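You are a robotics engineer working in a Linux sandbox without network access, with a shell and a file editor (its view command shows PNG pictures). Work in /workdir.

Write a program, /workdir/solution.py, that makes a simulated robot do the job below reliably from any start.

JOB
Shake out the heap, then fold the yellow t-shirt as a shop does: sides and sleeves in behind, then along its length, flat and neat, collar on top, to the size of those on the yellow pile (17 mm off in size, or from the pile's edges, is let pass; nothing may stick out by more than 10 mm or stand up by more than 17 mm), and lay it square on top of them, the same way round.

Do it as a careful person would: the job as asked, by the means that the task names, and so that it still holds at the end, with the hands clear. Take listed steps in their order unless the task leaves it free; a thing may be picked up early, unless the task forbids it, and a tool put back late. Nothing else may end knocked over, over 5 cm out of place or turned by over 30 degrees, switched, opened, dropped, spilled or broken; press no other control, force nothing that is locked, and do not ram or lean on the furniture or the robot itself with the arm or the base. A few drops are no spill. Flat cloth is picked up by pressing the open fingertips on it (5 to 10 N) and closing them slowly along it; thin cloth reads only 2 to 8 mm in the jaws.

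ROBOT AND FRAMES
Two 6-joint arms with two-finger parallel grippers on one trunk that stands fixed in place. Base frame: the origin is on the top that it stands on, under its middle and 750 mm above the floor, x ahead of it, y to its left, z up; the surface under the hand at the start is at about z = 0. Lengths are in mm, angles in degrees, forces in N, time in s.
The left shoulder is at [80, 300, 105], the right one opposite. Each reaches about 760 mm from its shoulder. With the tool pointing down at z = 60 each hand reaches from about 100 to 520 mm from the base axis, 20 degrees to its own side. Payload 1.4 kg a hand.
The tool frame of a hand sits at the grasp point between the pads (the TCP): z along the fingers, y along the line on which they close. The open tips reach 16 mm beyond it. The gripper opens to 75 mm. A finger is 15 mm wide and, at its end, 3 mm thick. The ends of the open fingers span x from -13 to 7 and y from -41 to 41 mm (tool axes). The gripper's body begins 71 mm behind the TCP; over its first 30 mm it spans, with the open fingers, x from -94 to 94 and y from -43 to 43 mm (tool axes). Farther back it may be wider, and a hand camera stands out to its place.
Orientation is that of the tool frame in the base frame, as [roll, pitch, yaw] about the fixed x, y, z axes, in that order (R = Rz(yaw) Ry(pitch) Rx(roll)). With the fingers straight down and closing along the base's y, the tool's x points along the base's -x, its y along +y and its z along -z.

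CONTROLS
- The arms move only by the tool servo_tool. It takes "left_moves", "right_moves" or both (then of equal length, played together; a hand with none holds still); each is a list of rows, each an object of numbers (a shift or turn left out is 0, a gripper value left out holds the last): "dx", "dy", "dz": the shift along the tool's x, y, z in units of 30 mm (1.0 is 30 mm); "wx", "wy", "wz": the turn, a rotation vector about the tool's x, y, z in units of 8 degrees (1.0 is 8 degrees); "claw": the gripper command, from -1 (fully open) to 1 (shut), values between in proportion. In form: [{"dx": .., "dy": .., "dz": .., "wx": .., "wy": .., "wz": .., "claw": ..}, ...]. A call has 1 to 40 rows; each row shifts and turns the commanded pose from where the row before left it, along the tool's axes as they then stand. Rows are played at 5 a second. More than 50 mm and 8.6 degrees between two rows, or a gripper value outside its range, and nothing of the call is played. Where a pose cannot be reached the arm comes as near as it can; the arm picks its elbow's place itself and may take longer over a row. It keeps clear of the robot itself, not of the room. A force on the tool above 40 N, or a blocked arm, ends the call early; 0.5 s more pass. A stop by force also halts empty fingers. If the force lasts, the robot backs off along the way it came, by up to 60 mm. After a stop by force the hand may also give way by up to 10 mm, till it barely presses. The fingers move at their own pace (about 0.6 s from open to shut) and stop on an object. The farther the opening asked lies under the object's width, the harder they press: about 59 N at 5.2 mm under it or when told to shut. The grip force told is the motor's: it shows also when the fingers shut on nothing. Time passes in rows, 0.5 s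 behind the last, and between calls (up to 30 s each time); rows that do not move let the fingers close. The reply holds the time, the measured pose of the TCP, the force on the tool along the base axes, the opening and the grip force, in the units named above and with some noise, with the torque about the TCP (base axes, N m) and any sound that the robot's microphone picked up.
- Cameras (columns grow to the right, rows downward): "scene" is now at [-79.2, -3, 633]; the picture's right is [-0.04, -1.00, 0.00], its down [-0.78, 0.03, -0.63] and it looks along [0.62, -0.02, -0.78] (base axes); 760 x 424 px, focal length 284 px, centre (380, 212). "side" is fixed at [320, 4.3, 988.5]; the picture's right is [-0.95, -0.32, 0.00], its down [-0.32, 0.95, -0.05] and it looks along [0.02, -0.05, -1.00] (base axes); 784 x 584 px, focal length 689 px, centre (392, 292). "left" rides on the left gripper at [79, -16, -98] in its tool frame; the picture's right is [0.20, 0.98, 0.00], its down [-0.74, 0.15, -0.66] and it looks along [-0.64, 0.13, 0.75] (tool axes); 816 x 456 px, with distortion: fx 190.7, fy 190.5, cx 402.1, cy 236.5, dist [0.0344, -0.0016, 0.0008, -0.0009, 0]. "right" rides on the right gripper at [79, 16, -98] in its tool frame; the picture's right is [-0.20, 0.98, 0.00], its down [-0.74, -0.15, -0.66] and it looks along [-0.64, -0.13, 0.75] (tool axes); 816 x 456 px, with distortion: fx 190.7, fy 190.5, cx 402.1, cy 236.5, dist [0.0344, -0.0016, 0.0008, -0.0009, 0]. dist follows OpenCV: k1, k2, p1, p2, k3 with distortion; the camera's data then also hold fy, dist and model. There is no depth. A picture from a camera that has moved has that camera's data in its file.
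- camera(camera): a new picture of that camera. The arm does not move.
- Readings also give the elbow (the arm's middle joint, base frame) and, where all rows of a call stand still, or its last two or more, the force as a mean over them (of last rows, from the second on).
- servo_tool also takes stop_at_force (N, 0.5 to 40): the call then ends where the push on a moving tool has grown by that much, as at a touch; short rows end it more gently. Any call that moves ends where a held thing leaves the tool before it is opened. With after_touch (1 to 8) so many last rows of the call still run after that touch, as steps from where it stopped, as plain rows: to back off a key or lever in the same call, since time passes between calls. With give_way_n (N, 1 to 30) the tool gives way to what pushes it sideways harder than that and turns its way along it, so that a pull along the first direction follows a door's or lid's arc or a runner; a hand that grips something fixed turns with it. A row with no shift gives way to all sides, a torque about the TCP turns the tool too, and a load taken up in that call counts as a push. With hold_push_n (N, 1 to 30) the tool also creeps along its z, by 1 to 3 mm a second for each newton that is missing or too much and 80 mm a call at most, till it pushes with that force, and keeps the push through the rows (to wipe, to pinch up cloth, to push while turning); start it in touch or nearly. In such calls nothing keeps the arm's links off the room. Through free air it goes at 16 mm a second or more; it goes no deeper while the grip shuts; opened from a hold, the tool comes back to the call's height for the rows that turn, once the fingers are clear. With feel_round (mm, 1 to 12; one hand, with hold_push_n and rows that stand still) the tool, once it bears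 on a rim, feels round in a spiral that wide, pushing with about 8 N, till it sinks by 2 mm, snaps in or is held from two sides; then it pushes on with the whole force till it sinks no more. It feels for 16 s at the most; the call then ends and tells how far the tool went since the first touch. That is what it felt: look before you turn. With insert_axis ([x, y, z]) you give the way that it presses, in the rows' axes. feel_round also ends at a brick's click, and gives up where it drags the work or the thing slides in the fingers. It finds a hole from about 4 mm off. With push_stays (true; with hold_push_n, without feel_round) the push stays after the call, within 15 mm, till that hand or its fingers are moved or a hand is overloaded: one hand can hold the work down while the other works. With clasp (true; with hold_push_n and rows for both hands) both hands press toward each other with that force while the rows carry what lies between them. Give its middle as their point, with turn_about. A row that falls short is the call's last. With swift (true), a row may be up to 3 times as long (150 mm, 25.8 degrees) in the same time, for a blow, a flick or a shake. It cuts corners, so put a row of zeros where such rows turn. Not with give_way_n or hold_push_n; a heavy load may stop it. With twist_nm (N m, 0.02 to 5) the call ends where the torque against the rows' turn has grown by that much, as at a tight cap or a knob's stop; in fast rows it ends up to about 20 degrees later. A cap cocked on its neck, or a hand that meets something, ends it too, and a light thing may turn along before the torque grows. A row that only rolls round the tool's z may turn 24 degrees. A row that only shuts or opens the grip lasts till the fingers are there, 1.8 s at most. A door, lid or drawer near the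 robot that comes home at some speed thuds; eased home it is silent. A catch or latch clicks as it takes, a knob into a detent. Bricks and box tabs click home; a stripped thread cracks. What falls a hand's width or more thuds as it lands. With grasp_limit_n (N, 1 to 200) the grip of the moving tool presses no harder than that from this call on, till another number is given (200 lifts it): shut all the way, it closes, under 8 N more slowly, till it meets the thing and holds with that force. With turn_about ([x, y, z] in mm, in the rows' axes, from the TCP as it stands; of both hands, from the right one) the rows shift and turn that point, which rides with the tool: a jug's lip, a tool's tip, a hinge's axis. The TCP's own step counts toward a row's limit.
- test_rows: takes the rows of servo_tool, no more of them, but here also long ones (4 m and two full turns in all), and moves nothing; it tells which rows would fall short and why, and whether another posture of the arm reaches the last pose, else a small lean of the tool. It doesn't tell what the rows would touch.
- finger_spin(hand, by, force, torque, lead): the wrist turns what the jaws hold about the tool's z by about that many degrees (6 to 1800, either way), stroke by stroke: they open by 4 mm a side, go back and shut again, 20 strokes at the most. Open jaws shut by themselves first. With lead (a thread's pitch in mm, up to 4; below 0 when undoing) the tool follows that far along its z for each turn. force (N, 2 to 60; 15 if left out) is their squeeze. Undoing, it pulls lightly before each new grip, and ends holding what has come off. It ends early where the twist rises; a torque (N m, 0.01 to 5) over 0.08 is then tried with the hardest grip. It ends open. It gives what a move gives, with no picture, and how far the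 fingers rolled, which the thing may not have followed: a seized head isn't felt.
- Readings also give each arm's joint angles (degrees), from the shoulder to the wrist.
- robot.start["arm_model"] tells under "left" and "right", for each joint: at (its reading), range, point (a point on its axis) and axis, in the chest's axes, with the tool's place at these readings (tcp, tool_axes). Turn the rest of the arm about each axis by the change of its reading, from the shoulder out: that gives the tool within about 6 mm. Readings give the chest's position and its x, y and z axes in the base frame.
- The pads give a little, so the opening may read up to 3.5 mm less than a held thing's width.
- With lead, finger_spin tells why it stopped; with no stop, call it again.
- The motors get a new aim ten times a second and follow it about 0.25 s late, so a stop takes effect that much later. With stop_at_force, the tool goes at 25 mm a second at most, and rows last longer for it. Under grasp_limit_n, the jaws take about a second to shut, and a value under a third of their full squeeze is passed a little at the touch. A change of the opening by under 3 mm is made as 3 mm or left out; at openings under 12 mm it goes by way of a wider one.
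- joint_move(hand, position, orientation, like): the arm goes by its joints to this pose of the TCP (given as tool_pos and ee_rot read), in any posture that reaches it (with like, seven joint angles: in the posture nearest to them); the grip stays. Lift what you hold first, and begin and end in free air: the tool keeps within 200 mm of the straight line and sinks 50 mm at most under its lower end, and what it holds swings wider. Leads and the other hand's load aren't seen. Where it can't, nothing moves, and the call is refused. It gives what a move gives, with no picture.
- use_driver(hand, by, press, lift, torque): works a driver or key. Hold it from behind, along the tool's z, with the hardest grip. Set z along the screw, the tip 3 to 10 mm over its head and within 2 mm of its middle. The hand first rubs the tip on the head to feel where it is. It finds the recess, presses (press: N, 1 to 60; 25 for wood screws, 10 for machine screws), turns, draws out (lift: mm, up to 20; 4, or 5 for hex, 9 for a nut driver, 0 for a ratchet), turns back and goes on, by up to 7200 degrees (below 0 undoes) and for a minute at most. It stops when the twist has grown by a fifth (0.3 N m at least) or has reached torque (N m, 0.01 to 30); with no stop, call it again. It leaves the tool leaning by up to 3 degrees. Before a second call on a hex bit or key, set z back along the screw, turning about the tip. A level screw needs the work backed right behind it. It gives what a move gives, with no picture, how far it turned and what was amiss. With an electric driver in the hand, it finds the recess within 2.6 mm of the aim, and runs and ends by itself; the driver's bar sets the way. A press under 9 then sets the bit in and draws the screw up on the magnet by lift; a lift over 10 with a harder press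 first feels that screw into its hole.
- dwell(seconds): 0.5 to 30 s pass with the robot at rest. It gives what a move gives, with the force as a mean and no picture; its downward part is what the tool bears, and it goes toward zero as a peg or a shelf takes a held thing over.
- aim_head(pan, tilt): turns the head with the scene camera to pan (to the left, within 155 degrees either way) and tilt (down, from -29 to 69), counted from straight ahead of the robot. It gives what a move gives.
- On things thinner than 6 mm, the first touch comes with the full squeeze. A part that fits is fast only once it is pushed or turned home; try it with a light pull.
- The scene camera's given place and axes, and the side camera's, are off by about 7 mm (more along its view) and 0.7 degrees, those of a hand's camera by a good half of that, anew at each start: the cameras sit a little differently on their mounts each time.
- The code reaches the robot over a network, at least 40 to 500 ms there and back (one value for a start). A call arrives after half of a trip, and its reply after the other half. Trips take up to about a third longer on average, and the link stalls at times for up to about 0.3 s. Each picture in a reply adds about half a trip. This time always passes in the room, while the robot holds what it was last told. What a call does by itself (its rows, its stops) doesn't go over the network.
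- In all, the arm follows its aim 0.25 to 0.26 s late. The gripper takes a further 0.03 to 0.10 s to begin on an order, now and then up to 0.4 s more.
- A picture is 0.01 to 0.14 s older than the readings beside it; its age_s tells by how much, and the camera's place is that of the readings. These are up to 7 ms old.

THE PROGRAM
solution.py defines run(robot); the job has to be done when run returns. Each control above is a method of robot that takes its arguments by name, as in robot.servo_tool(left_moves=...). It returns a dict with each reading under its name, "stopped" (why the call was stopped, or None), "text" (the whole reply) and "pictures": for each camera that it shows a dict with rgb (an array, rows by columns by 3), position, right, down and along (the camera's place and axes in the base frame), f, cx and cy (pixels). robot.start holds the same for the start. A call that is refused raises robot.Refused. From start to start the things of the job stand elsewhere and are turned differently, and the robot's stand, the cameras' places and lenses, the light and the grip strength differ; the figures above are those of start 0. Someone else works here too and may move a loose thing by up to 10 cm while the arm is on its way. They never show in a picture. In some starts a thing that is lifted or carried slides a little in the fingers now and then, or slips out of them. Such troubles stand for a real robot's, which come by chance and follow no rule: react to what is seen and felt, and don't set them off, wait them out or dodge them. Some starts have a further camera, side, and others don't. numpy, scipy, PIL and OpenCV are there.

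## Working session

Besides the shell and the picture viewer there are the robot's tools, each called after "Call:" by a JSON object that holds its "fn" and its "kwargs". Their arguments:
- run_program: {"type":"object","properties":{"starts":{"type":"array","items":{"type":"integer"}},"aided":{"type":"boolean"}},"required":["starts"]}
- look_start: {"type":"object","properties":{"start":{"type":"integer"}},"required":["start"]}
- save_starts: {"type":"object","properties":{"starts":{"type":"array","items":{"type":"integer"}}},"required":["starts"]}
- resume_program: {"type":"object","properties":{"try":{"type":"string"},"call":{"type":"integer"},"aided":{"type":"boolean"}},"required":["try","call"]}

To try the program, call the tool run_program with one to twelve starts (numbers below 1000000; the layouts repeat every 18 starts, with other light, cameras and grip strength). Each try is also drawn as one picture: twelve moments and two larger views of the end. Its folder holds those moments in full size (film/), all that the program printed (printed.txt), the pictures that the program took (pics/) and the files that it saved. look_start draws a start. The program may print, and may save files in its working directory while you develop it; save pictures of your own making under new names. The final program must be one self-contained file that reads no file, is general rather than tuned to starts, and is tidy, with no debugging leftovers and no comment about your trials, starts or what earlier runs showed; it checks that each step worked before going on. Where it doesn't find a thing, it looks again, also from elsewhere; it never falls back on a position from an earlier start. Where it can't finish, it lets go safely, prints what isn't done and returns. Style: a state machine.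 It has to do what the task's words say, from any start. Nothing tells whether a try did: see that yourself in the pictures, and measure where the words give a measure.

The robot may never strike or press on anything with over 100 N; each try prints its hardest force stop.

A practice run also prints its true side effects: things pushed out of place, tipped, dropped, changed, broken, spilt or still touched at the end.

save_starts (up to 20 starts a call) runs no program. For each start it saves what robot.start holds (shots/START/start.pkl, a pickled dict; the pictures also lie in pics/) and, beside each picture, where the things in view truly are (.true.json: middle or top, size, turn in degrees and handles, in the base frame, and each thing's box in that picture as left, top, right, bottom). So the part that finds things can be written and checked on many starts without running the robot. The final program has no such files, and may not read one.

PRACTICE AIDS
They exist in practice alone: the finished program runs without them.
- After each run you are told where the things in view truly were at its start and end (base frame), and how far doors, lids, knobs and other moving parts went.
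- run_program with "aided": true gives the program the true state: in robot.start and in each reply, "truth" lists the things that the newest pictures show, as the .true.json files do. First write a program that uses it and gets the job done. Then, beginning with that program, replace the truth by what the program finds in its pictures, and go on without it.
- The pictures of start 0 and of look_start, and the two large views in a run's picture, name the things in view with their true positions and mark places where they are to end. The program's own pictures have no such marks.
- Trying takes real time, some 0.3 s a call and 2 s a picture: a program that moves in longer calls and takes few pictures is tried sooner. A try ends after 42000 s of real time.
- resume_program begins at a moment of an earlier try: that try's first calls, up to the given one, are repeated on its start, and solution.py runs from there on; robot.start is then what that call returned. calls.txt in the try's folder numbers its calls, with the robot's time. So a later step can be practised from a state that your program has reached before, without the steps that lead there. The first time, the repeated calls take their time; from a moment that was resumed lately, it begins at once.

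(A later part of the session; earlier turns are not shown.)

```bash
cd /workdir && cat src/a_arm.py src/b_motion.py
```

```text
"""Shakes out a heaped t-shirt, folds it as a shop does and lays it on the pile of folded ones."""
import contextlib
import re

import cv2
import numpy as np
from scipy import ndimage
from scipy.spatial.transform import Rotation

# ------------------------------------------------------------------ geometry

UP = np.array([0.0, 0.0, 1.0])


def unit(v):
    v = np.asarray(v, float)
    return v / np.maximum(np.linalg.norm(v, axis=-1, keepdims=True), 1e-9)


def direction(degrees):
    return np.array([np.cos(np.radians(degrees)), np.sin(np.radians(degrees))])


def bearing(v):
    return float(np.degrees(np.arctan2(v[1], v[0])))


def wrap(degrees):
    return (degrees + 180.0) % 360.0 - 180.0


def at(xy, z):
    return np.array([xy[0], xy[1], z], float)


def turn2(degrees):
    c, s = direction(degrees)
    return np.array([[c, -s], [s, c]])


def rotation(vectors):
    """Rotation matrices for an array of rotation vectors in degrees."""
    vectors = np.asarray(vectors, float)
    return Rotation.from_rotvec(vectors.reshape(-1, 3), degrees=True).as_matrix().reshape(vectors.shape + (3,))


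def rotation_vector(matrices):
    return Rotation.from_matrix(matrices).as_rotvec(degrees=True)


def attitude(heading, lean=0.0, toward=None):
    """A hand's attitude: the swing of its fingertips from straight down (x, y), and its heading.

    The fingers close across the heading, and the hand's camera rides behind it."""
    return np.append(lean * direction(heading if toward is None else toward), heading)


def tool_frame(swing, heading):
    nil = np.zeros_like(swing[..., 0])
    lean = rotation(np.stack([swing[..., 1], -swing[..., 0], nil], -1))
    return lean @ (rotation(np.asarray(heading)[..., None] * UP) * [-1, 1, -1])


def attitude_of(frame):
    z = frame[:, 2]
    swing = unit(z[:2]) * np.degrees(np.arccos(np.clip(-z[2], -1, 1)))
    return np.append(swing, bearing(-tool_frame(swing, 0.0).T[0] @ frame[:, :2] * [-1, -1]))


# ------------------------------------------------------------------ the arms

HANDS = ("left", "right")
SIDE = {"left": 1.0, "right": -1.0}
OTHER = {"left": "right", "right": "left"}
UPPER_ARM, FOREARM, FOREARM_BEND, WRIST, HAND, HAND_OFFSET = 264.0, 252.2, 13.8, 74.0, 166.3, 44.0
JOINT_RANGE = np.array([[-148, 148], [-88, 118], [2, 175], [-88, 88], [-88, 88], [-118, 118]], float)
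TIP = 16.0
# Balls (x, y, z, radius) that cover the gripper and its camera, in the left tool's frame.
HAND_BALLS = np.array([[-4, 0, 8, 10], [-8, 53, -36, 11], [-12, -52, -28, 14], [-82, 46, -57, 11],
                       [-85, -51, -60, 12], [-45, 0, -140, 30], [90, -20, -103, 10], [29, -10, -120, 8]], float)
# Radii of the balls on the wrist, its motor, the forearm from its end to its heel, the elbow and the upper arm.
ARM_RADII = np.array([41, 41, 56, 30, 54, 54, 80, 43, 43], float)
BALL_RADII = np.concatenate([HAND_BALLS[:, 3], ARM_RADII])


def shoulder(hand):
    return np.array([60.0, 300.0 * SIDE[hand], 105.0])


def solve_arm(hand, pos, rot):
    """For arrays of tool poses: the room left to the joint limits, and the balls that cover the arm."""
    x, z = rot[..., 0], rot[..., 2]
    base = shoulder(hand)
    wrist = pos - HAND * z - HAND_OFFSET * x
    w = wrist - base
    out = unit(w * [1, 1, 0])
    across = np.stack([-out[..., 1], out[..., 0], out[..., 2]], -1)
    pitch = np.arctan2((z * out).sum(-1), z[..., 2])
    pitch = np.where(pitch < -np.pi / 2, pitch + 2 * np.pi, pitch)
    sin, cos = np.sin(pitch)[..., None], np.cos(pitch)[..., None]
    r = (w * out).sum(-1) - 20.0 - WRIST * sin[..., 0]
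    h = w[..., 2] - WRIST * cos[..., 0]
    span = np.hypot(r, h)
    bend = np.arccos(np.clip((span ** 2 - UPPER_ARM ** 2 - FOREARM ** 2) / (2 * UPPER_ARM * FOREARM), -1, 1))
    lift = np.arctan2(r, h) - np.arctan2(FOREARM * np.sin(bend), UPPER_ARM + FOREARM * np.cos(bend))
    unrolled = cos * out - sin * UP
    roll = np.arctan2((np.cross(unrolled, x) * z).sum(-1), (unrolled * x).sum(-1))
    joints = np.degrees(np.stack([np.arctan2(out[..., 1], out[..., 0]), lift, bend, pitch - lift - bend,
                                  np.arcsin(np.clip((z * across).sum(-1), -1, 1)), roll], -1))
    joints += [0, 0, FOREARM_BEND, -FOREARM_BEND, 0, 0]
    slack = np.minimum(joints - JOINT_RANGE[:, 0], JOINT_RANGE[:, 1] - joints).min(-1)
    slack = np.minimum(slack, (UPPER_ARM + FOREARM - span) / 2)
    root = base + 20.0 * out
    elbow = root + UPPER_ARM * (np.sin(lift)[..., None] * out + np.cos(lift)[..., None] * UP)
    crook = (lift + bend + np.radians(FOREARM_BEND - 90))[..., None]
    heel = elbow + 60.0 * (np.sin(crook) * out + np.cos(crook) * UP)
    knuckle = wrist - WRIST * (sin * out + cos * UP)
    local = HAND_BALLS[:, :3] * [1, SIDE[hand], 1]
    on_hand = pos[..., None, :] + local @ np.swapaxes(rot, -1, -2)
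    on_arm = np.stack([wrist, wrist - 62 * unrolled, knuckle, (2 * knuckle + elbow) / 3, (knuckle + 2 * elbow) / 3,
                       heel, elbow, (2 * elbow + root) / 3, (elbow + 2 * root) / 3], -2)
    return slack, np.concatenate([on_hand, on_arm], -2)


def body_gap(hand, balls):
    """Distance of an arm from the head's post, the arms' bases and plates, and its own upper arm."""
    n = len(HAND_BALLS)
    x, y, z = balls[..., 0], balls[..., 1], balls[..., 2]
    post = np.minimum(np.hypot(x + 0.3 * z, y) - 34, np.sqrt(x * x + y * y + np.maximum(z - 71, 0) ** 2) - 48)
    ahead, above = (x - 60) ** 2, np.maximum(z - 95, 0) ** 2
    plates = np.sqrt(ahead + np.maximum(abs(abs(y) - 300) - 87, 0) ** 2 + z * z) - 68
    other = np.sqrt(ahead + (y + 300 * SIDE[hand]) ** 2 + above) - 73
    own = np.sqrt(ahead + (y - 300 * SIDE[hand]) ** 2 + above) - 73
    gap = (np.minimum(post, other) - BALL_RADII).min(-1)
    gap = np.minimum(gap, (np.minimum(own, plates) - BALL_RADII)[..., :n + 3].min(-1))
    return np.minimum(gap, ball_gap(balls[..., :n, :], balls[..., -3:, :], BALL_RADII[:n], BALL_RADII[-3:]))


def ball_gap(a, b, radii_a=BALL_RADII, radii_b=BALL_RADII):
    square = (a * a).sum(-1)[..., :, None] + (b * b).sum(-1)[..., None, :] - 2 * a @ np.swapaxes(b, -1, -2)
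    return (np.sqrt(np.maximum(square, 0)) - radii_a[:, None] - radii_b).min((-1, -2))


# ------------------------------------------------------------------ moving

OPEN_GAP = 75.0
EXTRA_LEAN = np.arange(-30.0, 116.0, 5.0)
EXTRA_TWIST = np.arange(-48.0, 49.0, 8.0)
SLACK_WANTED, GAP_WANTED = 7.0, 18.0
DETOURS = ((130.0, 20.0), (200.0, 60.0), (60.0, 110.0))


class Trouble(Exception):
    """A step did not work; the state machine looks afresh."""


class Blocked(Trouble):
    """The arms have no clear way for a move."""


class Goal:
    """Where a hand is to be at the end of a leg. What is None stays; a firm attitude is not to be bent."""

    def __init__(self, pos=None, att=None, gap=None, firm=False, by=(0.0, 0.0, 0.0)):
        self.pos, self.att, self.gap, self.firm, self.by = pos, att, gap, firm, by

    def pose_from(self, pos, att):
        return (pos if self.pos is None else self.pos) + self.by, att if self.att is None else self.att


class Leg:
    """A straight piece of a move, for one or both hands, at so many mm a row. A free leg may take a detour."""

    def __init__(self, goals, pace=46.0, rows=1, free=False):
        self.goals, self.pace, self.rows, self.free = goals, pace, rows, free


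def radial(hand, pos):
    return unit(np.asarray(pos)[..., :2] - shoulder(hand)[:2])


def rows_needed(track, pace):
    """For each step of a track, the share of a row that its shift or its turn takes."""
    frames = tool_frame(track[:, 3:5], track[:, 5])
    turns = np.linalg.norm(rotation_vector(np.swapaxes(frames[:-1], 1, 2) @ frames[1:]), axis=1)
    return np.maximum(np.linalg.norm(np.diff(track[:, :3], axis=0), axis=1) / pace, turns / 8.3)


class Arms:
    """Plans and plays moves in the base frame, and keeps track of the commanded poses."""

    def __init__(self, robot):
        self.robot = robot
        self.reading = robot.start
        self.pos, self.att, self.gap = {}, {}, {}
        self.walls = []
        for hand in HANDS:
            self.adopt_reading(hand)

    def tcp(self, hand):
        return np.array(self.reading[hand + "_tool_pos"], float)

    def frame(self, hand):
        return Rotation.from_euler("xyz", self.reading[hand + "_ee_rot"], degrees=True).as_matrix()

    def opening(self, hand):
        return self.reading[hand + "_finger_gap"]

    def squeeze(self, hand):
        return self.reading[hand + "_grip_force"]

    def lag(self, hand):
        return np.linalg.norm(self.tcp(hand) - self.pos[hand])

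    def adopt_reading(self, hand):
        self.pos[hand], self.att[hand] = self.tcp(hand), attitude_of(self.frame(hand))
        self.gap[hand] = min(self.opening(hand), OPEN_GAP) if self.opening(hand) > 14 else 0.0

    def strain(self, hand, pos, frame, other=None):
        """How far poses fall short of the wanted room to the joint limits, the robot and the room; 0 is fine."""
        slack, balls = solve_arm(hand, pos, frame)
        gap = body_gap(hand, balls)
        if other is not None:
            gap = np.minimum(gap, ball_gap(balls, other))
        gap = np.minimum(gap, (balls[..., 3:, 2] - BALL_RADII[3:]).min(-1))
        for normal, offset in self.walls:
            gap = np.minimum(gap, (offset - balls[..., :2] @ normal - np.minimum(BALL_RADII, 56)).min(-1))
        return np.maximum(np.maximum((SLACK_WANTED - slack) / SLACK_WANTED, (GAP_WANTED - gap) / GAP_WANTED), 0)

    def leaned_clear(self, hand, pos, att, way):
        """The attitude with the least lean added in a direction that leaves the arm clear."""
        leans = np.arange(0, 120, 2.5)
        swings = att[:2] + leans[:, None] * way
        strain = self.strain(hand, pos, tool_frame(swings, np.full(len(leans), att[2])))
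        return np.append(swings[np.argmin(strain + 2e-3 * leans)], att[2])

    def goal(self, hand, pos):
        """A goal at which the hand leans away from its shoulder, the more the higher it is."""
        return Goal(pos, attitude(bearing(radial(hand, pos)), max(0.21 * (pos[2] - 105), 10.0)))

    def stance(self, wishes, play=45.0):
        """For hands that are to pinch at (place, heading, swing): the nearest clear attitudes with level fingertips."""
        turns, leans = (a.ravel() for a in np.meshgrid(np.linspace(-play, play, 19), np.arange(-10.0, 51.0, 5.0)))
        options = []
        for hand, (xy, heading, swing) in wishes.items():
            atts = np.array([attitude(heading + turn, lean) for turn, lean in zip(turns, leans)]) + at(swing, 0.0)
            frames = tool_frame(atts[:, :2], atts[:, 2])
            strain = np.max([self.strain(hand, at(xy, z), frames) for z in (TIP, 55.0)], 0)
            cost = 12 * strain + 12 * strain ** 2 + (turns / 30) ** 2 + (leans / 30) ** 2
            best = np.argsort(cost)[:170]
            options.append((atts[best], cost[best], solve_arm(hand, at(xy, TIP), frames[best])[1]))
        if len(options) == 1:
            return dict(zip(wishes, options[0][0]))
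        (atts, cost, balls), (other_atts, other_cost, other_balls) = options
        crowding = np.maximum(1.4 - ball_gap(balls[:, None], other_balls) / GAP_WANTED, 0)
        total = cost[:, None] + other_cost + 12 * crowding + 12 * crowding ** 2
        first, second = np.unravel_index(total.argmin(), total.shape)
        return dict(zip(wishes, (atts[first], other_atts[second])))

    def sample(self, legs, start):
        """Cuts legs into short steps: for each hand the positions, the attitudes wished and their firmness."""
        hands = [hand for hand in HANDS if any(hand in leg.goals for leg in legs)]
        track = {hand: [np.concatenate([*start[hand], [1.0]])] for hand in hands}
        ends = []
        for leg in legs:
            last, new = {hand: track[hand][-1] for hand in hands}, {}
            for hand in hands:
                goal = leg.goals.get(hand, Goal(firm=last[hand][6] > 0))
                new[hand] = np.concatenate([*goal.pose_from(last[hand][:3], last[hand][3:6]), [float(goal.firm)]])
                if not goal.firm:
                    new[hand][3:6] = self.leaned_clear(hand, new[hand][:3], new[hand][3:6], radial(hand, new[hand]))
                was, now = (bearing(radial(hand, row[:3])) for row in (last[hand], new[hand]))
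                new[hand][5] = last[hand][5] + wrap(now - was) + wrap(new[hand][5] - now) - wrap(last[hand][5] - was)
            steps = int(max(max(np.linalg.norm(new[hand][:3] - last[hand][:3]) / 14,
                                np.linalg.norm(new[hand][3:6] - last[hand][3:6]) / 7) for hand in hands)) + 1
            for hand in hands:
                rows = np.linspace(last[hand], new[hand], steps + 1)[1:]
                rows[:-1, 6] = min(last[hand][6], new[hand][6]) if len(ends) else 0.0
                track[hand].extend(rows)
            ends.append(len(track[hands[0]]) - 1)
        return {hand: np.array(rows) for hand, rows in track.items()}, ends

    def ease(self, hand, track, other):
        """Leans and twists the hand along a track, as little as will keep the arm clear."""
        pos, att = track[:, :3], track[:, 3:6]
        if self.strain(hand, pos, tool_frame(att[:, :2], att[:, 2]), other)[1:].max() == 0:
            return att
        out = radial(hand, pos)
        swing = att[:, None, None, :2] + EXTRA_LEAN[:, None, None] * out[:, None, None, :]
        frames = tool_frame(swing, att[:, None, None, 2] + EXTRA_TWIST).astype(np.float32)
        strain = self.strain(hand, pos[:, None, None, :], frames, None if other is None else other[:, None, None])
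        bent = (EXTRA_LEAN[:, None] / 40) ** 2 + (EXTRA_TWIST / 25) ** 2
        cost = 40 * strain + 60 * strain ** 2 + bent * (1 + 3000 * track[:, 6, None, None])
        total, moves = cost[0] + 1e6 * bent, []
        shifts = [(i, j) for i in (0, -1, 1) for j in (0, -1, 1)]
        for step_cost in cost[1:]:
            padded = np.pad(total, 1, constant_values=1e12)
            options = np.stack([padded[1 + i:1 + i + bent.shape[0], 1 + j:1 + j + bent.shape[1]]
                                + 0.3 * (abs(i) + abs(j)) for i, j in shifts])
            moves.append(options.argmin(0))
            total = options.min(0) + step_cost
        cells = [np.array(np.unravel_index(total.argmin(), total.shape))]
        for move in moves[::-1]:
            cells.append(cells[-1] + shifts[move[tuple(cells[-1])]])
        cells = np.array(cells[::-1])
        extra = np.stack([EXTRA_LEAN[cells[:, 0]], EXTRA_TWIST[cells[:, 1]]], -1)
        loose = np.flatnonzero(track[:-1, 6] == 0)
        extra[loose] = (extra[loose - 1] + 2 * extra[loose] + extra[loose + 1]) / 4
        return att + np.column_stack([extra[:, :1] * out, extra[:, 1]])

    def plan(self, legs, start=None):
        """Returns the tracks of the hands that move, the steps at which the legs end, and the worst strain."""
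        start = start or {hand: (self.pos[hand], self.att[hand]) for hand in HANDS}
        tracks, ends = self.sample(legs, start)

        def arm_along(hand):
            if hand not in tracks:
                pos, att = start[hand]
                return np.repeat(solve_arm(hand, pos, tool_frame(att[:2], att[2]))[1][None], ends[-1] + 1, 0)
            track = tracks[hand]
            return solve_arm(hand, track[:, :3], tool_frame(track[:, 3:5], track[:, 5]))[1]

        for order, hand in enumerate(tracks):
            other = None if order == 0 and len(tracks) == 2 else arm_along(OTHER[hand])
            tracks[hand][:, 3:6] = self.ease(hand, tracks[hand], other)
        worst = 0.0
        for hand, track in tracks.items():
            strain = self.strain(hand, track[:, :3], tool_frame(track[:, 3:5], track[:, 5]), arm_along(OTHER[hand]))
            worst = max(worst, float(np.where(strain > strain[0], strain, np.minimum(strain, 0.9))[1:].max()))
        return tracks, ends, worst

    def with_detours(self, legs, ahead, above):
        """The legs with a waypoint put into each free one, ahead of and above its end that is nearer the arm's base."""
        places, result = {hand: (self.pos[hand], self.att[hand]) for hand in HANDS}, []
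        for leg in legs:
            ends = {hand: goal.pose_from(*places[hand]) for hand, goal in leg.goals.items()}
            if leg.free:
                nearer = {hand: min(places[hand], end, key=lambda pose: np.linalg.norm(pose[0] - shoulder(hand)))
                          for hand, end in ends.items()}
                result.append(Leg({hand: Goal(pos + [ahead, 0, above], att) for hand, (pos, att) in nearer.items()}))
            result.append(leg)
            places.update(ends)
        return result

    def move(self, legs, **options):
        tracks, ends, strain = self.plan(legs)
        direct = legs
        for detour in DETOURS if any(leg.free for leg in legs) else ():
            if strain > 0.6:
                longer = self.with_detours(direct, *detour)
                plan = self.plan(longer)
                if plan[2] < strain:
                    legs, (tracks, ends, strain) = longer, plan
        if strain > 1.3:
            raise Blocked("no clear way for the arm")
        poses, gaps = {hand: [] for hand in tracks}, dict(self.gap)
        first = 0
        for leg, last in zip(legs, ends):
            effort = np.max([rows_needed(track[first:last + 1], leg.pace) for track in tracks.values()], 0)
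            clock = np.concatenate([[0], np.cumsum(effort + 1e-6)])
            count = max(leg.rows, int(np.ceil(clock[-1] - 1e-3)))
            for hand, track in tracks.items():
                was, wanted = gaps[hand], leg.goals.get(hand, Goal()).gap
                gaps[hand] = was if wanted is None else wanted
                for share in np.arange(1, count + 1) / count:
                    pose = np.array([np.interp(share * clock[-1], clock, track[first:last + 1, k]) for k in range(6)])
                    poses[hand].append((pose[:3], pose[3:], was + share * (gaps[hand] - was)))
            first = last
        self.play(poses, **options)

    def rows(self, hand, poses):
        pos, frame, rows = self.pos[hand], tool_frame(self.att[hand][:2], self.att[hand][2]), []
        for next_pos, att, gap in poses:
            next_frame = tool_frame(att[:2], att[2])
            values = [*frame.T @ (next_pos - pos) / 30, *rotation_vector(frame.T @ next_frame) / 8, 1 - 2 * gap / OPEN_GAP]
            rows.append({key: float(value) for key, value in zip(("dx", "dy", "dz", "wx", "wy", "wz", "claw"), values)})
            pos, frame = next_pos, next_frame
        return rows

    def play(self, poses, **options):
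        """Takes hands through poses, each a position, an attitude and an opening; goes on after a row that falls short."""
        played, count = 0, len(next(iter(poses.values())))
        while played < count:
            moves = {hand + "_moves": self.rows(hand, poses[hand][played:played + 40]) for hand in poses}
            self.reading = self.robot.servo_tool(**moves, **options)
            if self.reading["stopped"]:
                for hand in poses:
                    self.adopt_reading(hand)
                raise Trouble("a move was stopped")
            short = re.search(r"out of reach.*?rows? (\d+)", self.reading["text"])
            played = min(played + (int(short[1]) if short else 40), count)
            for hand in poses:
                self.pos[hand], self.att[hand], self.gap[hand] = poses[hand][played - 1]
            if any(self.lag(hand) > (45 if self.pos[hand][2] < 70 else 14 if short else 38) for hand in poses):
                raise Trouble("a move ended short of its goal")

    def realign(self, hand):
        """Sends a hand that stands free to the pose that is kept for it here, should it be elsewhere."""
        if self.lag(hand) > 9:
            frame = Rotation.from_matrix(tool_frame(self.att[hand][:2], self.att[hand][2]))
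            self.reading = self.robot.joint_move(hand=hand, position=self.pos[hand].tolist(),
                                                 orientation=frame.as_euler("xyz", degrees=True).tolist(),
                                                 like=self.reading[hand + "_joint angles"])
```

```bash
cd /workdir && cat src/c_vision.py; cat devx.py; cat build.py
```

```text
# ------------------------------------------------------------------ seeing

PILE_TOP, STACK_TOP, RIM_TOP, TRAY_MARGIN = 46.0, 69.0, 22.0, 25.0


class Frame:
    """A place on the table with a heading: u runs along the heading, v to its left."""

    def __init__(self, origin, heading=0.0):
        self.origin, self.heading = np.array(origin[:2], float), float(heading)

    def place(self, uv):
        return self.origin + np.asarray(uv, float) @ turn2(self.heading).T

    def local(self, xy):
        return (np.asarray(xy, float)[..., :2] - self.origin) @ turn2(self.heading)

    def point(self, u, v, z):
        return at(self.place([u, v]), z)

    def moved(self, u, v, turn=0.0):
        return Frame(self.place([u, v]), self.heading + turn)

    def near(self, other, distance, turn):
        return np.linalg.norm(self.origin - other.origin) < distance and abs(wrap(self.heading - other.heading)) < turn

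    def box(self, half_length, half_width):
        return self.place(np.array([[1, 1], [1, -1], [-1, -1], [-1, 1]]) * [half_length, half_width])


BASE = Frame((0, 0))


def raster(first, second, step):
    return np.stack(np.meshgrid(np.arange(*first, step), np.arange(*second, step), indexing="ij"), -1)


def raised(xy, z):
    return np.concatenate([xy, np.broadcast_to(z, xy.shape[:-1])[..., None]], -1)


def pieces(mask, least=1):
    """The connected pieces of a mask, the largest first."""
    labels, _ = ndimage.label(mask)
    sizes = np.bincount(labels.ravel())[1:]
    return [labels == k + 1 for k in np.argsort(-sizes)[:8] if sizes[k] >= least]


class View:
    """A picture, sorted by colour into yellow cloth (with its print), wood and dark things."""

    def __init__(self, picture):
        self.picture = picture
        self.position = np.array(picture["position"], float)
        self.axes = np.array([picture["right"], picture["down"], picture["along"]], float)
        rgb = cv2.GaussianBlur(picture["rgb"][..., :3].astype(np.float32), (0, 0), 0.7) + 6
        warmth, redness = np.log(rgb[..., 0] / rgb[..., 2]), np.log(rgb[..., 0] / rgb[..., 1])
        self.light = rgb.mean(-1)
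        vivid = warmth[warmth > 0.85]
        level = np.clip(np.median(vivid) - 0.33, 0.6, 0.9) if vivid.size > 300 else 0.72
        yellow = ndimage.binary_opening((warmth > level) & (redness < 0.6 * warmth), np.ones((2, 2)))
        self.wood = (warmth > level - 0.55) & (warmth < level - 0.1) & (redness < 0.3 * warmth + 0.04)
        if yellow.any():
            sheen = (warmth > level - 0.24) & (redness > np.median(redness[yellow]) - 0.09) & (redness < 0.6 * warmth)
            yellow = ndimage.binary_dilation(yellow, iterations=4, mask=sheen)
        self.dark = (warmth < level - 0.45) & (self.light < 0.8 * np.median(self.light[self.wood | yellow]))
        self.print = np.zeros_like(yellow)
        for hole in pieces(ndimage.binary_fill_holes(yellow) & ~yellow, 30):
            white = np.median(self.light[hole]) > 0.85 * np.median(self.light[yellow])
            with_blue = np.median(warmth[hole]) - warmth[hole].min() > 0.3
            self.print |= hole & white & with_blue
        self.cloth = yellow | self.print

    def pixels(self, points):
        p = self.picture
        x, y, z = np.moveaxis((points - self.position) @ self.axes.T, -1, 0)
        x, y = x / np.maximum(z, 1e-3), y / np.maximum(z, 1e-3)
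        k1, k2, p1, p2, k3 = p["dist"] if p.get("dist") is not None else np.zeros(5)
        r2 = np.minimum(x * x + y * y, 9.0)
        scale = 1 + r2 * (k1 + r2 * (k2 + r2 * k3))
        u = p["cx"] + p["f"] * (x * scale + 2 * p1 * x * y + p2 * (r2 + 2 * x * x))
        v = p["cy"] + (p.get("fy") or p["f"]) * (y * scale + p1 * (r2 + 2 * y * y) + 2 * p2 * x * y)
        return np.where((z > 1)[..., None], np.clip(np.stack([u, v], -1) - 0.5, -9e3, 9e3), -9e3).astype(np.float32)

    def sample(self, image, points):
        pixels = self.pixels(points).reshape(len(points), -1, 2)
        return cv2.remap(image.astype(np.float32), pixels, None, cv2.INTER_LINEAR).reshape(points.shape[:-1])

    def shows(self, mask, points):
        return self.sample(mask, points) > 0.5

    def covers(self, points):
        return self.shows(np.ones_like(self.light), points)

    def plainness(self, points):
        """1 where cloth without a print shows, -1 elsewhere."""
        return 2 * self.sample(self.cloth & ~self.print, points) - 1

    def ignore(self, points):
        """Takes no cloth from the part of the picture that these points span."""
        if ((points - self.position) @ self.axes[2]).min() > 20:
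            spanned = np.zeros(self.light.shape, np.uint8)
            cv2.fillConvexPoly(spanned, cv2.convexHull(np.round(self.pixels(points)).astype(np.int32)), 1)
            self.cloth, self.print = self.cloth & (spanned == 0), self.print & (spanned == 0)


class HandView(View):
    """A picture of a hand's camera, with the place of that hand's fingers."""

    def __init__(self, picture, tcp, frame, opening):
        super().__init__(picture)
        self.eye, self.frame, self.opening = (self.position - tcp) @ frame, frame, opening

    def covers(self, points):
        rays = (points - self.position) @ self.frame
        crossing = self.eye + rays * ((7.0 - self.eye[0]) / np.minimum(rays[..., 0], -1e-3))[..., None]
        out, back = abs(crossing[..., 1]) - self.opening / 2, TIP - crossing[..., 2]
        hidden = (back > -7) & (out < 9 + 0.8 * back) & ((out > -7 - 0.1 * back) | (back > 50))
        return super().covers(points) & ~hidden


class Shape:
    """A silhouette as a mask on a raster, with ways to measure its outline."""

    def __init__(self, mask, grid, marked=None):
        self.mask, self.grid = mask, grid
        self.step = grid[1, 0, 0] - grid[0, 0, 0]
        self.points = grid[mask]
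        self.area = len(self.points) * self.step ** 2
        self.marks = grid[mask & marked] if marked is not None else grid[:0, 0]
        self.print_area = len(self.marks) * self.step ** 2

    def extent(self, axis):
        return self.points[:, axis].min(), self.points[:, axis].max()

    def tip(self, way, depth=4.0):
        """The point that lies farthest in a direction."""
        along = self.points @ unit(way)
        outer = self.points[along > along.max() - depth]
        middle = outer[np.argmin(np.linalg.norm(outer - np.median(outer, 0), axis=1))]
        return middle + (along.max() - middle @ unit(way)) * unit(way)

    def core(self):
        """The middle of the part that lies deepest inside."""
        depth = ndimage.distance_transform_edt(np.pad(self.mask, 1))[1:-1, 1:-1]
        return self.grid[pieces(depth > 0.6 * depth.max())[0]].mean(0)

    def inward(self, point, reach=45.0):
        """The direction from a point of the outline into the cloth near it."""
        return unit(self.points[np.linalg.norm(self.points - point, axis=1) < reach].mean(0) - point)

    def border(self, axis, sign, low, high):
        """The outermost points along an axis, for the stretch of the other axis from low to high."""
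        mask, grid = (self.mask, self.grid) if axis == 1 else (self.mask.T, self.grid.swapaxes(0, 1))
        mask, grid = (mask[:, ::-1], grid[:, ::-1]) if sign > 0 else (mask, grid)
        lines = np.flatnonzero(mask.any(1) & (grid[:, 0, 1 - axis] >= low) & (grid[:, 0, 1 - axis] <= high))
        if len(lines) < 3:
            raise Trouble("an edge is not where it was expected")
        return grid[lines, mask[lines].argmax(1)] + sign * self.step / 2 * np.eye(2)[axis]

    def edge(self, axis, sign, low, high):
        """A straight edge: its place at the middle of the stretch, and its slope."""
        points = self.border(axis, sign, low, high)
        along, across = points[:, 1 - axis] - (low + high) / 2, points[:, axis]
        half = len(points) // 2
        slope = np.median((across[-half:] - across[:half]) / (along[-half:] - along[:half]))
        return float(np.median(across - slope * along)), float(slope)

    def width(self, low, high):
        return self.edge(1, 1, low, high)[0] - self.edge(1, -1, low, high)[0]

    def bulge(self, axis, sign, low, high):
        """How far anything sticks out of a straight edge."""
        place, slope = self.edge(axis, sign, low, high)
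        points = self.border(axis, sign, low - 30, high + 30)
        line = place + np.clip(slope, -0.07, 0.07) * (points[:, 1 - axis] - (low + high) / 2)
        return (sign * (points[:, axis] - line)).max()


class Drape(Shape):
    """The silhouette of cloth that hangs from a height, as v and z, and the straight line that its lower edge follows."""

    def __init__(self, mask, grid, marked, top):
        super().__init__(mask, grid, marked)
        self.top = top

        def band(tilt, low, high):
            v, z = ((self.points - [0, top]) @ turn2(tilt)).T
            bottom = np.percentile(z, 0.3)
            return v[(z >= bottom + low) & (z < bottom + high)], -bottom

        self.tilt = max(np.arange(-40.0, 41.0, 2.0), key=lambda tilt: len(band(tilt, 0, 32)[0]))
        edge, self.depth = band(self.tilt, 0, 32)
        self.breadth = 6.0 * len(np.unique(np.round(edge / 6)))
        self.middle = (edge.min() + edge.max()) / 2
        self.overhang = np.ptp(band(self.tilt, 0, 110)[0]) - self.breadth

    def depths(self):
        """How far down the cloth reaches, at some places near its middle."""
        return np.array([self.top - self.points[abs(self.points[:, 0] - v) < 8, 1].min(initial=self.top)
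                         for v in np.arange(-100, 101, 40)])

    def print_depth(self):
        """How far down the print hangs, or None where it does not show."""
        return self.top - self.marks[:, 1].mean() if self.print_area > 2000 else None


def lying(view, frame, u_range, v_range, heights=(4.0,), step=2.0, least=3000.0):
    """The largest piece of cloth in a part of a frame; of a thick thing, what shows at all the heights."""
    grid = raster(u_range, v_range, step)
    mask = np.all([view.shows(view.cloth, raised(frame.place(grid), z)) for z in heights], 0)
    found = pieces(mask, least / step ** 2)
    if not found:
        raise Trouble("no cloth is seen on the table")
    return Shape(found[0], grid, view.shows(view.print, raised(frame.place(grid), max(heights))))


def hanging(view, frame, v_range, top):
    """The cloth that hangs in the upright plane u = 0 of a frame, as v and height."""
    grid = raster(v_range, (-40.0, top), 3.0)
    points = raised(frame.place(grid[..., :1] * [0, 1]), grid[..., 1])
    found = [piece for piece in pieces(view.shows(view.cloth, points), 400) if grid[piece][:, 1].max() > top - 90]
    if not found:
        raise Trouble("no cloth hangs from the hand")
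    return Drape(found[0], grid, view.shows(view.print, points), top)


def table_edges(views):
    """The four edges of the table top, each as its outward normal and its distance from the origin."""
    grid = raster((-900.0, 900.0), (-900.0, 900.0), 6.0)
    radius, floor = np.linalg.norm(grid, axis=-1), raised(grid, 0.0)
    seen = np.any([view.covers(floor) for view in views], 0) & (radius < 900)
    wood = ndimage.binary_opening(np.any([view.shows(view.wood, floor) for view in views], 0) & seen, np.ones((5, 5)))
    top = np.any([piece & (radius[piece].min() < 480) for piece in pieces(wood, 300)] + [radius < 20], 0)
    rim = top & ~ndimage.binary_erosion(top) & ndimage.binary_erosion(seen, iterations=3)
    if rim.sum() < 100:
        raise Trouble("the table top is not seen")

    def edge_along(heading):
        inner, outer = np.percentile(grid[top][::5] @ direction(heading), [93, 100])
        counts, bins = np.histogram(grid[rim] @ direction(heading), np.arange(inner, outer + 16, 4))
        counts = np.convolve(counts, [1, 1, 1], "same")
        return counts.max(), bins[counts.argmax()] + 5 if counts.max() > 25 else outer

    heading = max(np.arange(-60.0, 30.0), key=lambda angle: sum(edge_along(angle + 90 * k)[0] ** 2 for k in range(4)))
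    return [(direction(heading + 90 * k), float(edge_along(heading + 90 * k)[1])) for k in range(4)]


class Folded:
    """A folded shirt: its frame (at its middle, heading from the collar to the fold), length and width."""

    def __init__(self, view, frame, heights):
        for _ in range(3):
            shape = lying(view, frame, (-170, 170), (-150, 150), heights, 1.5)
            (near, far), (right, left) = shape.extent(0), shape.extent(1)
            middle = (left + right) / 2
            sides = [shape.edge(1, sign, 0.7 * near + 0.3 * far, 0.1 * near + 0.9 * far) for sign in (1, -1)]
            fold = shape.edge(0, 1, middle - 0.33 * (left - right), middle + 0.33 * (left - right))
            self.length, self.width = fold[0] - near, sides[0][0] - sides[1][0]
            turn = np.degrees(np.arctan(np.median([sides[0][1], sides[1][1], -fold[1]])))
            frame = frame.moved((fold[0] + near) / 2, (sides[0][0] + sides[1][0]) / 2, turn)
        self.frame, self.shape = frame, shape


class Spread:
    """A shirt that lies with its hem toward the robot: its frame (at the hem's middle), length and half width."""

    def __init__(self, view, frame, height=4.0):
        for _ in range(3):
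            shape = lying(view, frame, (-70, 520), (-290, 290), (height,))
            hem = shape.edge(0, -1, -55, 55)[0]
            (left, left_slope), (right, right_slope) = (shape.edge(1, sign, hem + 40, hem + 220) for sign in (1, -1))
            self.length, self.half = shape.extent(0)[1] - hem, (left - right) / 2
            turn = np.degrees(np.arctan((left_slope + right_slope) / 2))
            frame = frame.moved(hem + 130, (left + right) / 2, turn).moved(-130, 0)
        self.frame, self.shape = frame, lying(view, frame, (-70, 520), (-290, 290), (height,))


def pile_guess(view, top):
    """The rough frame of the yellow pile: the piece of cloth with a print on it and a dark tray round it."""
    grid = raster((0.0, 760.0), (-760.0, 760.0), 4.0)
    cloth = view.shows(view.cloth, raised(grid, top - 4)) & view.shows(view.cloth, raised(grid, RIM_TOP))
    dark, marked = view.shows(view.dark, raised(grid, RIM_TOP)), view.shows(view.print, raised(grid, top))
    for piece in pieces(cloth, 25000 / 16):
        away = ndimage.distance_transform_edt(~piece) * 4
        if dark[(away > 6) & (away < 18)].mean() > 0.37 and (piece & marked).sum() > 80:
            middle, _, angle = cv2.minAreaRect(grid[piece].astype(np.float32))
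            fold_way = bearing(grid[piece & marked].mean(0) - middle)
            return Frame(middle, fold_way + wrap(4 * (angle - fold_way)) / 4)
    return None
import json, time, os, builtins, glob, pickle, traceback
for _f in sorted(glob.glob('/workdir/src/[a-z]_*.py')): exec(compile(open(_f).read(),_f,'exec'))
np.set_printoptions(precision=1, suppress=True, linewidth=200)
def log(*a):
    with open('log.txt','a') as f: builtins.print(*a,file=f)
def variant(): return int(os.getcwd().split('start')[-1].split('_')[0])
def I(v): return np.round(v).astype(int).tolist()
class Spy:
    """logs every call of the robot"""
    def __init__(s,robot): s._r=robot; s.start=robot.start; s.Refused=robot.Refused; s.t0=time.time(); s.truth=robot.start.get('truth'); s.tag=''; s.arms=None; s.n=0; s.cpu=0; s.t=0
    def thing(s,name):
        for t in s.truth or []:
            if t['name']==name: return t
    def shirt(s): return s.thing('yellow t-shirt')
    def __getattr__(s,name):
        f=getattr(s._r,name)
        def g(**k):
            cpu=time.process_time()-s.cpu; r=f(**k); s.n+=1; s.cpu=time.process_time(); s.t=r.get('t',s.t)
            if r.get('truth'): s.truth=r['truth']
            o=f" #{s.n} [{time.time()-s.t0:.0f}s t={r.get('t','')}] {'' if name=='servo_tool' else name} {k.get('camera','')}{s.tag} {r['stopped'] or ''}"; s.tag=''
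            if name=='servo_tool':
                for h in HANDS:
                    if h+'_moves' in k:
                        p=np.array(r[h+'_tool_pos']); o+=f" | {h[0]}{len(k[h+'_moves'])} {I(p)}"+(f" e{I(p-s.arms.pos[h])} a{I(s.arms.att[h])}" if s.arms else '')+f" F{I(r[h+'_wrist_force'])} g{r[h+'_finger_gap']}/{r[h+'_grip_force']:.0f}"
                ex=[l for l in r['text'].split('\n') if not l.startswith(('stops so far','t:','left_','right_','chest','head pan','left joints allow','right joints allow'))]
                if ex: o+="\n   >> "+" / ".join(ex)[:400]
            t=s.shirt()
            if t and name=='camera' and k['camera'] in ('scene','side'): o+=f" {I(t['own_corners'])} n{I(t['neck'])} open {t['lies_open']} top {t['top_z']}"
            log(o.replace(', ',',')); return r
        return g
def slot(n):
    """a distinct number for each of the runs started together"""
    for i in range(n):
        try:
            os.close(os.open(f'/workdir/slots/{i}',os.O_CREAT|os.O_EXCL)); return i
        except FileExistsError: pass
    return 0

class Stop(Exception): pass
SIDE_AFTER=('check_spread','fold_length','flatten','check_folded','check_stack')
class Dev(Job):
    """the job with logging; stops before a named state or after so many troubles"""
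    stop_at=None; max_troubles=3; limit=330; unfold_limit=1e9
    def __init__(s,robot):
        r=Spy(robot); super().__init__(r); r.arms=s.arms; s.r=r; s.troubles=0
    def step(s,state):
        n=state.__name__; log(f'= {n} t={s.r.t} #{s.r.n}')
        if n in SIDE_AFTER: s.side()
        if n in ('check_folded','check_stack','fold_length','return_tray'): s.truths()
        if n==s.stop_at or s.r.t>s.limit or (s.r.t>s.unfold_limit and n in ('hang','trade','grab_heap')): raise Stop()
        return state()
    def truths(s):
        for t in s.r.truth or []:
            if 'yellow' in t['name'] or 'tray' in t['name']: log('    TRUTH',json.dumps({k:v for k,v in t.items() if k!='box'}))
    def side(s):
        try: s.r.camera(camera='side')
        except s.r.Refused: pass
    def top(s):
        s.r.camera(camera='scene'); t=s.r.shirt(); return t and (t['top_z'],I(np.array(t['corners'])[:,2]))
    def peek(s,hands=False):
        s.side(); s.r.camera(camera='scene')
        if hands: s.r.camera(camera='left'); s.r.camera(camera='right')
    def recover(s,state,trouble,k):
        log('= TROUBLE',type(trouble).__name__,trouble,'| line',[f.name for f in traceback.extract_tb(trouble.__traceback__)][3:]); s.troubles+=1
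        if s.troubles>=s.max_troubles: raise Stop()
        return super().recover(state,trouble,k)
    def look_at_hanging(s,hands):
        sh=super().look_at_hanging(hands); log(f'=   hang area {sh.area/1000:.0f}k print {sh.print_area:.0f} at {I(sh.marks.mean(0)) if len(sh.marks) else None} depths {I(sh.depths())} half {s.half_span:.0f} tilt/dep/w/over/mid {I([sh.tilt,sh.depth,sh.breadth,sh.overhang,sh.middle])}'); return sh
    def match(s,hand,view,scene,spot):
        d=super().match(hand,view,scene,spot); log(f'    match {hand} {I(spot.xy)} offset {I(s.offset[hand])} level {s.level[hand]:.0f} moved {d:.0f}'); return d
    def go(s,first=None):
        if first: s.survey=getattr(s,first)
        try: s.run()
        except Stop: log('= STOP')
        except Exception: log('= CRASH',traceback.format_exc())
        log(f'= END t={s.r.t} real {time.time()-s.r.t0:.0f}')
def resumed(robot,pile=(337,-446,6)):
    j=Dev(robot); j.pile=Frame(pile[:2],pile[2]); j.pile_size=np.array([224,186.])
    j.edges=[(direction(a),o) for a,o in ((0,555),(90,425),(180,200),(-90,900))]; j.arms.walls=j.edges[1:3]
    return j
def guarded(f):
    def g(robot):
        try: f(robot)
        except Exception: log('= CRASH',traceback.format_exc())
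    return g
def resumed_from(robot,run):
    """a Dev whose table edges and pile come from the pictures of an earlier run"""
    import sys; sys.path.insert(0,'/workdir')
    from vis import load
    j=Dev(robot); fs=sorted(glob.glob(f'/workdir/runs/{run}/pics/*_scene.png')); fs=[f for f in fs if '000_' not in f]
    it=iter(fs[:3]); j.look=lambda *a:View(load(next(it))); j.survey(); del j.look
    n=sum(l.startswith('= park_tray') for l in open(f'/workdir/runs/{run}/log.txt'))
    for k,f in enumerate(fs[3:3+min(n,2)]):
        v=View(load(f)); g=pile_guess(v,PILE_TOP); found=Folded(v,g,(PILE_TOP-6,RIM_TOP)); j.pile=found.frame; j.pile_size=np.array([found.length,found.width])+ROUNDED_EDGES
        if k==0 and n>1: j.home=j.pile
    log('edges',[(round(bearing(e[0])),e[1]) for e in j.edges],'pile',I(j.pile.origin),round(j.pile.heading),j.pile_size)
    return j
"""builds the self-contained program: build.py [target]"""
import glob,re,sys
src=''.join(open(f).read() for f in sorted(glob.glob('/workdir/src/[a-z]_*.py')))
src=''.join(l for l in src.splitlines(True) if not re.match(r"\s*(log\(|self\.side\(\))",l))
src=src.replace('state = self.step(state)','state = state()')
src=src[:src.index('\n    def step(self, state):')]+'\n\ndef run(robot):\n    Job(robot).run()\n'
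compile(src,'solution.py','exec')
open(sys.argv[1] if len(sys.argv)>1 else '/workdir/solution.py','w').write(src)
print(len(src.splitlines()),'lines; longest',max(map(len,src.splitlines())))
```

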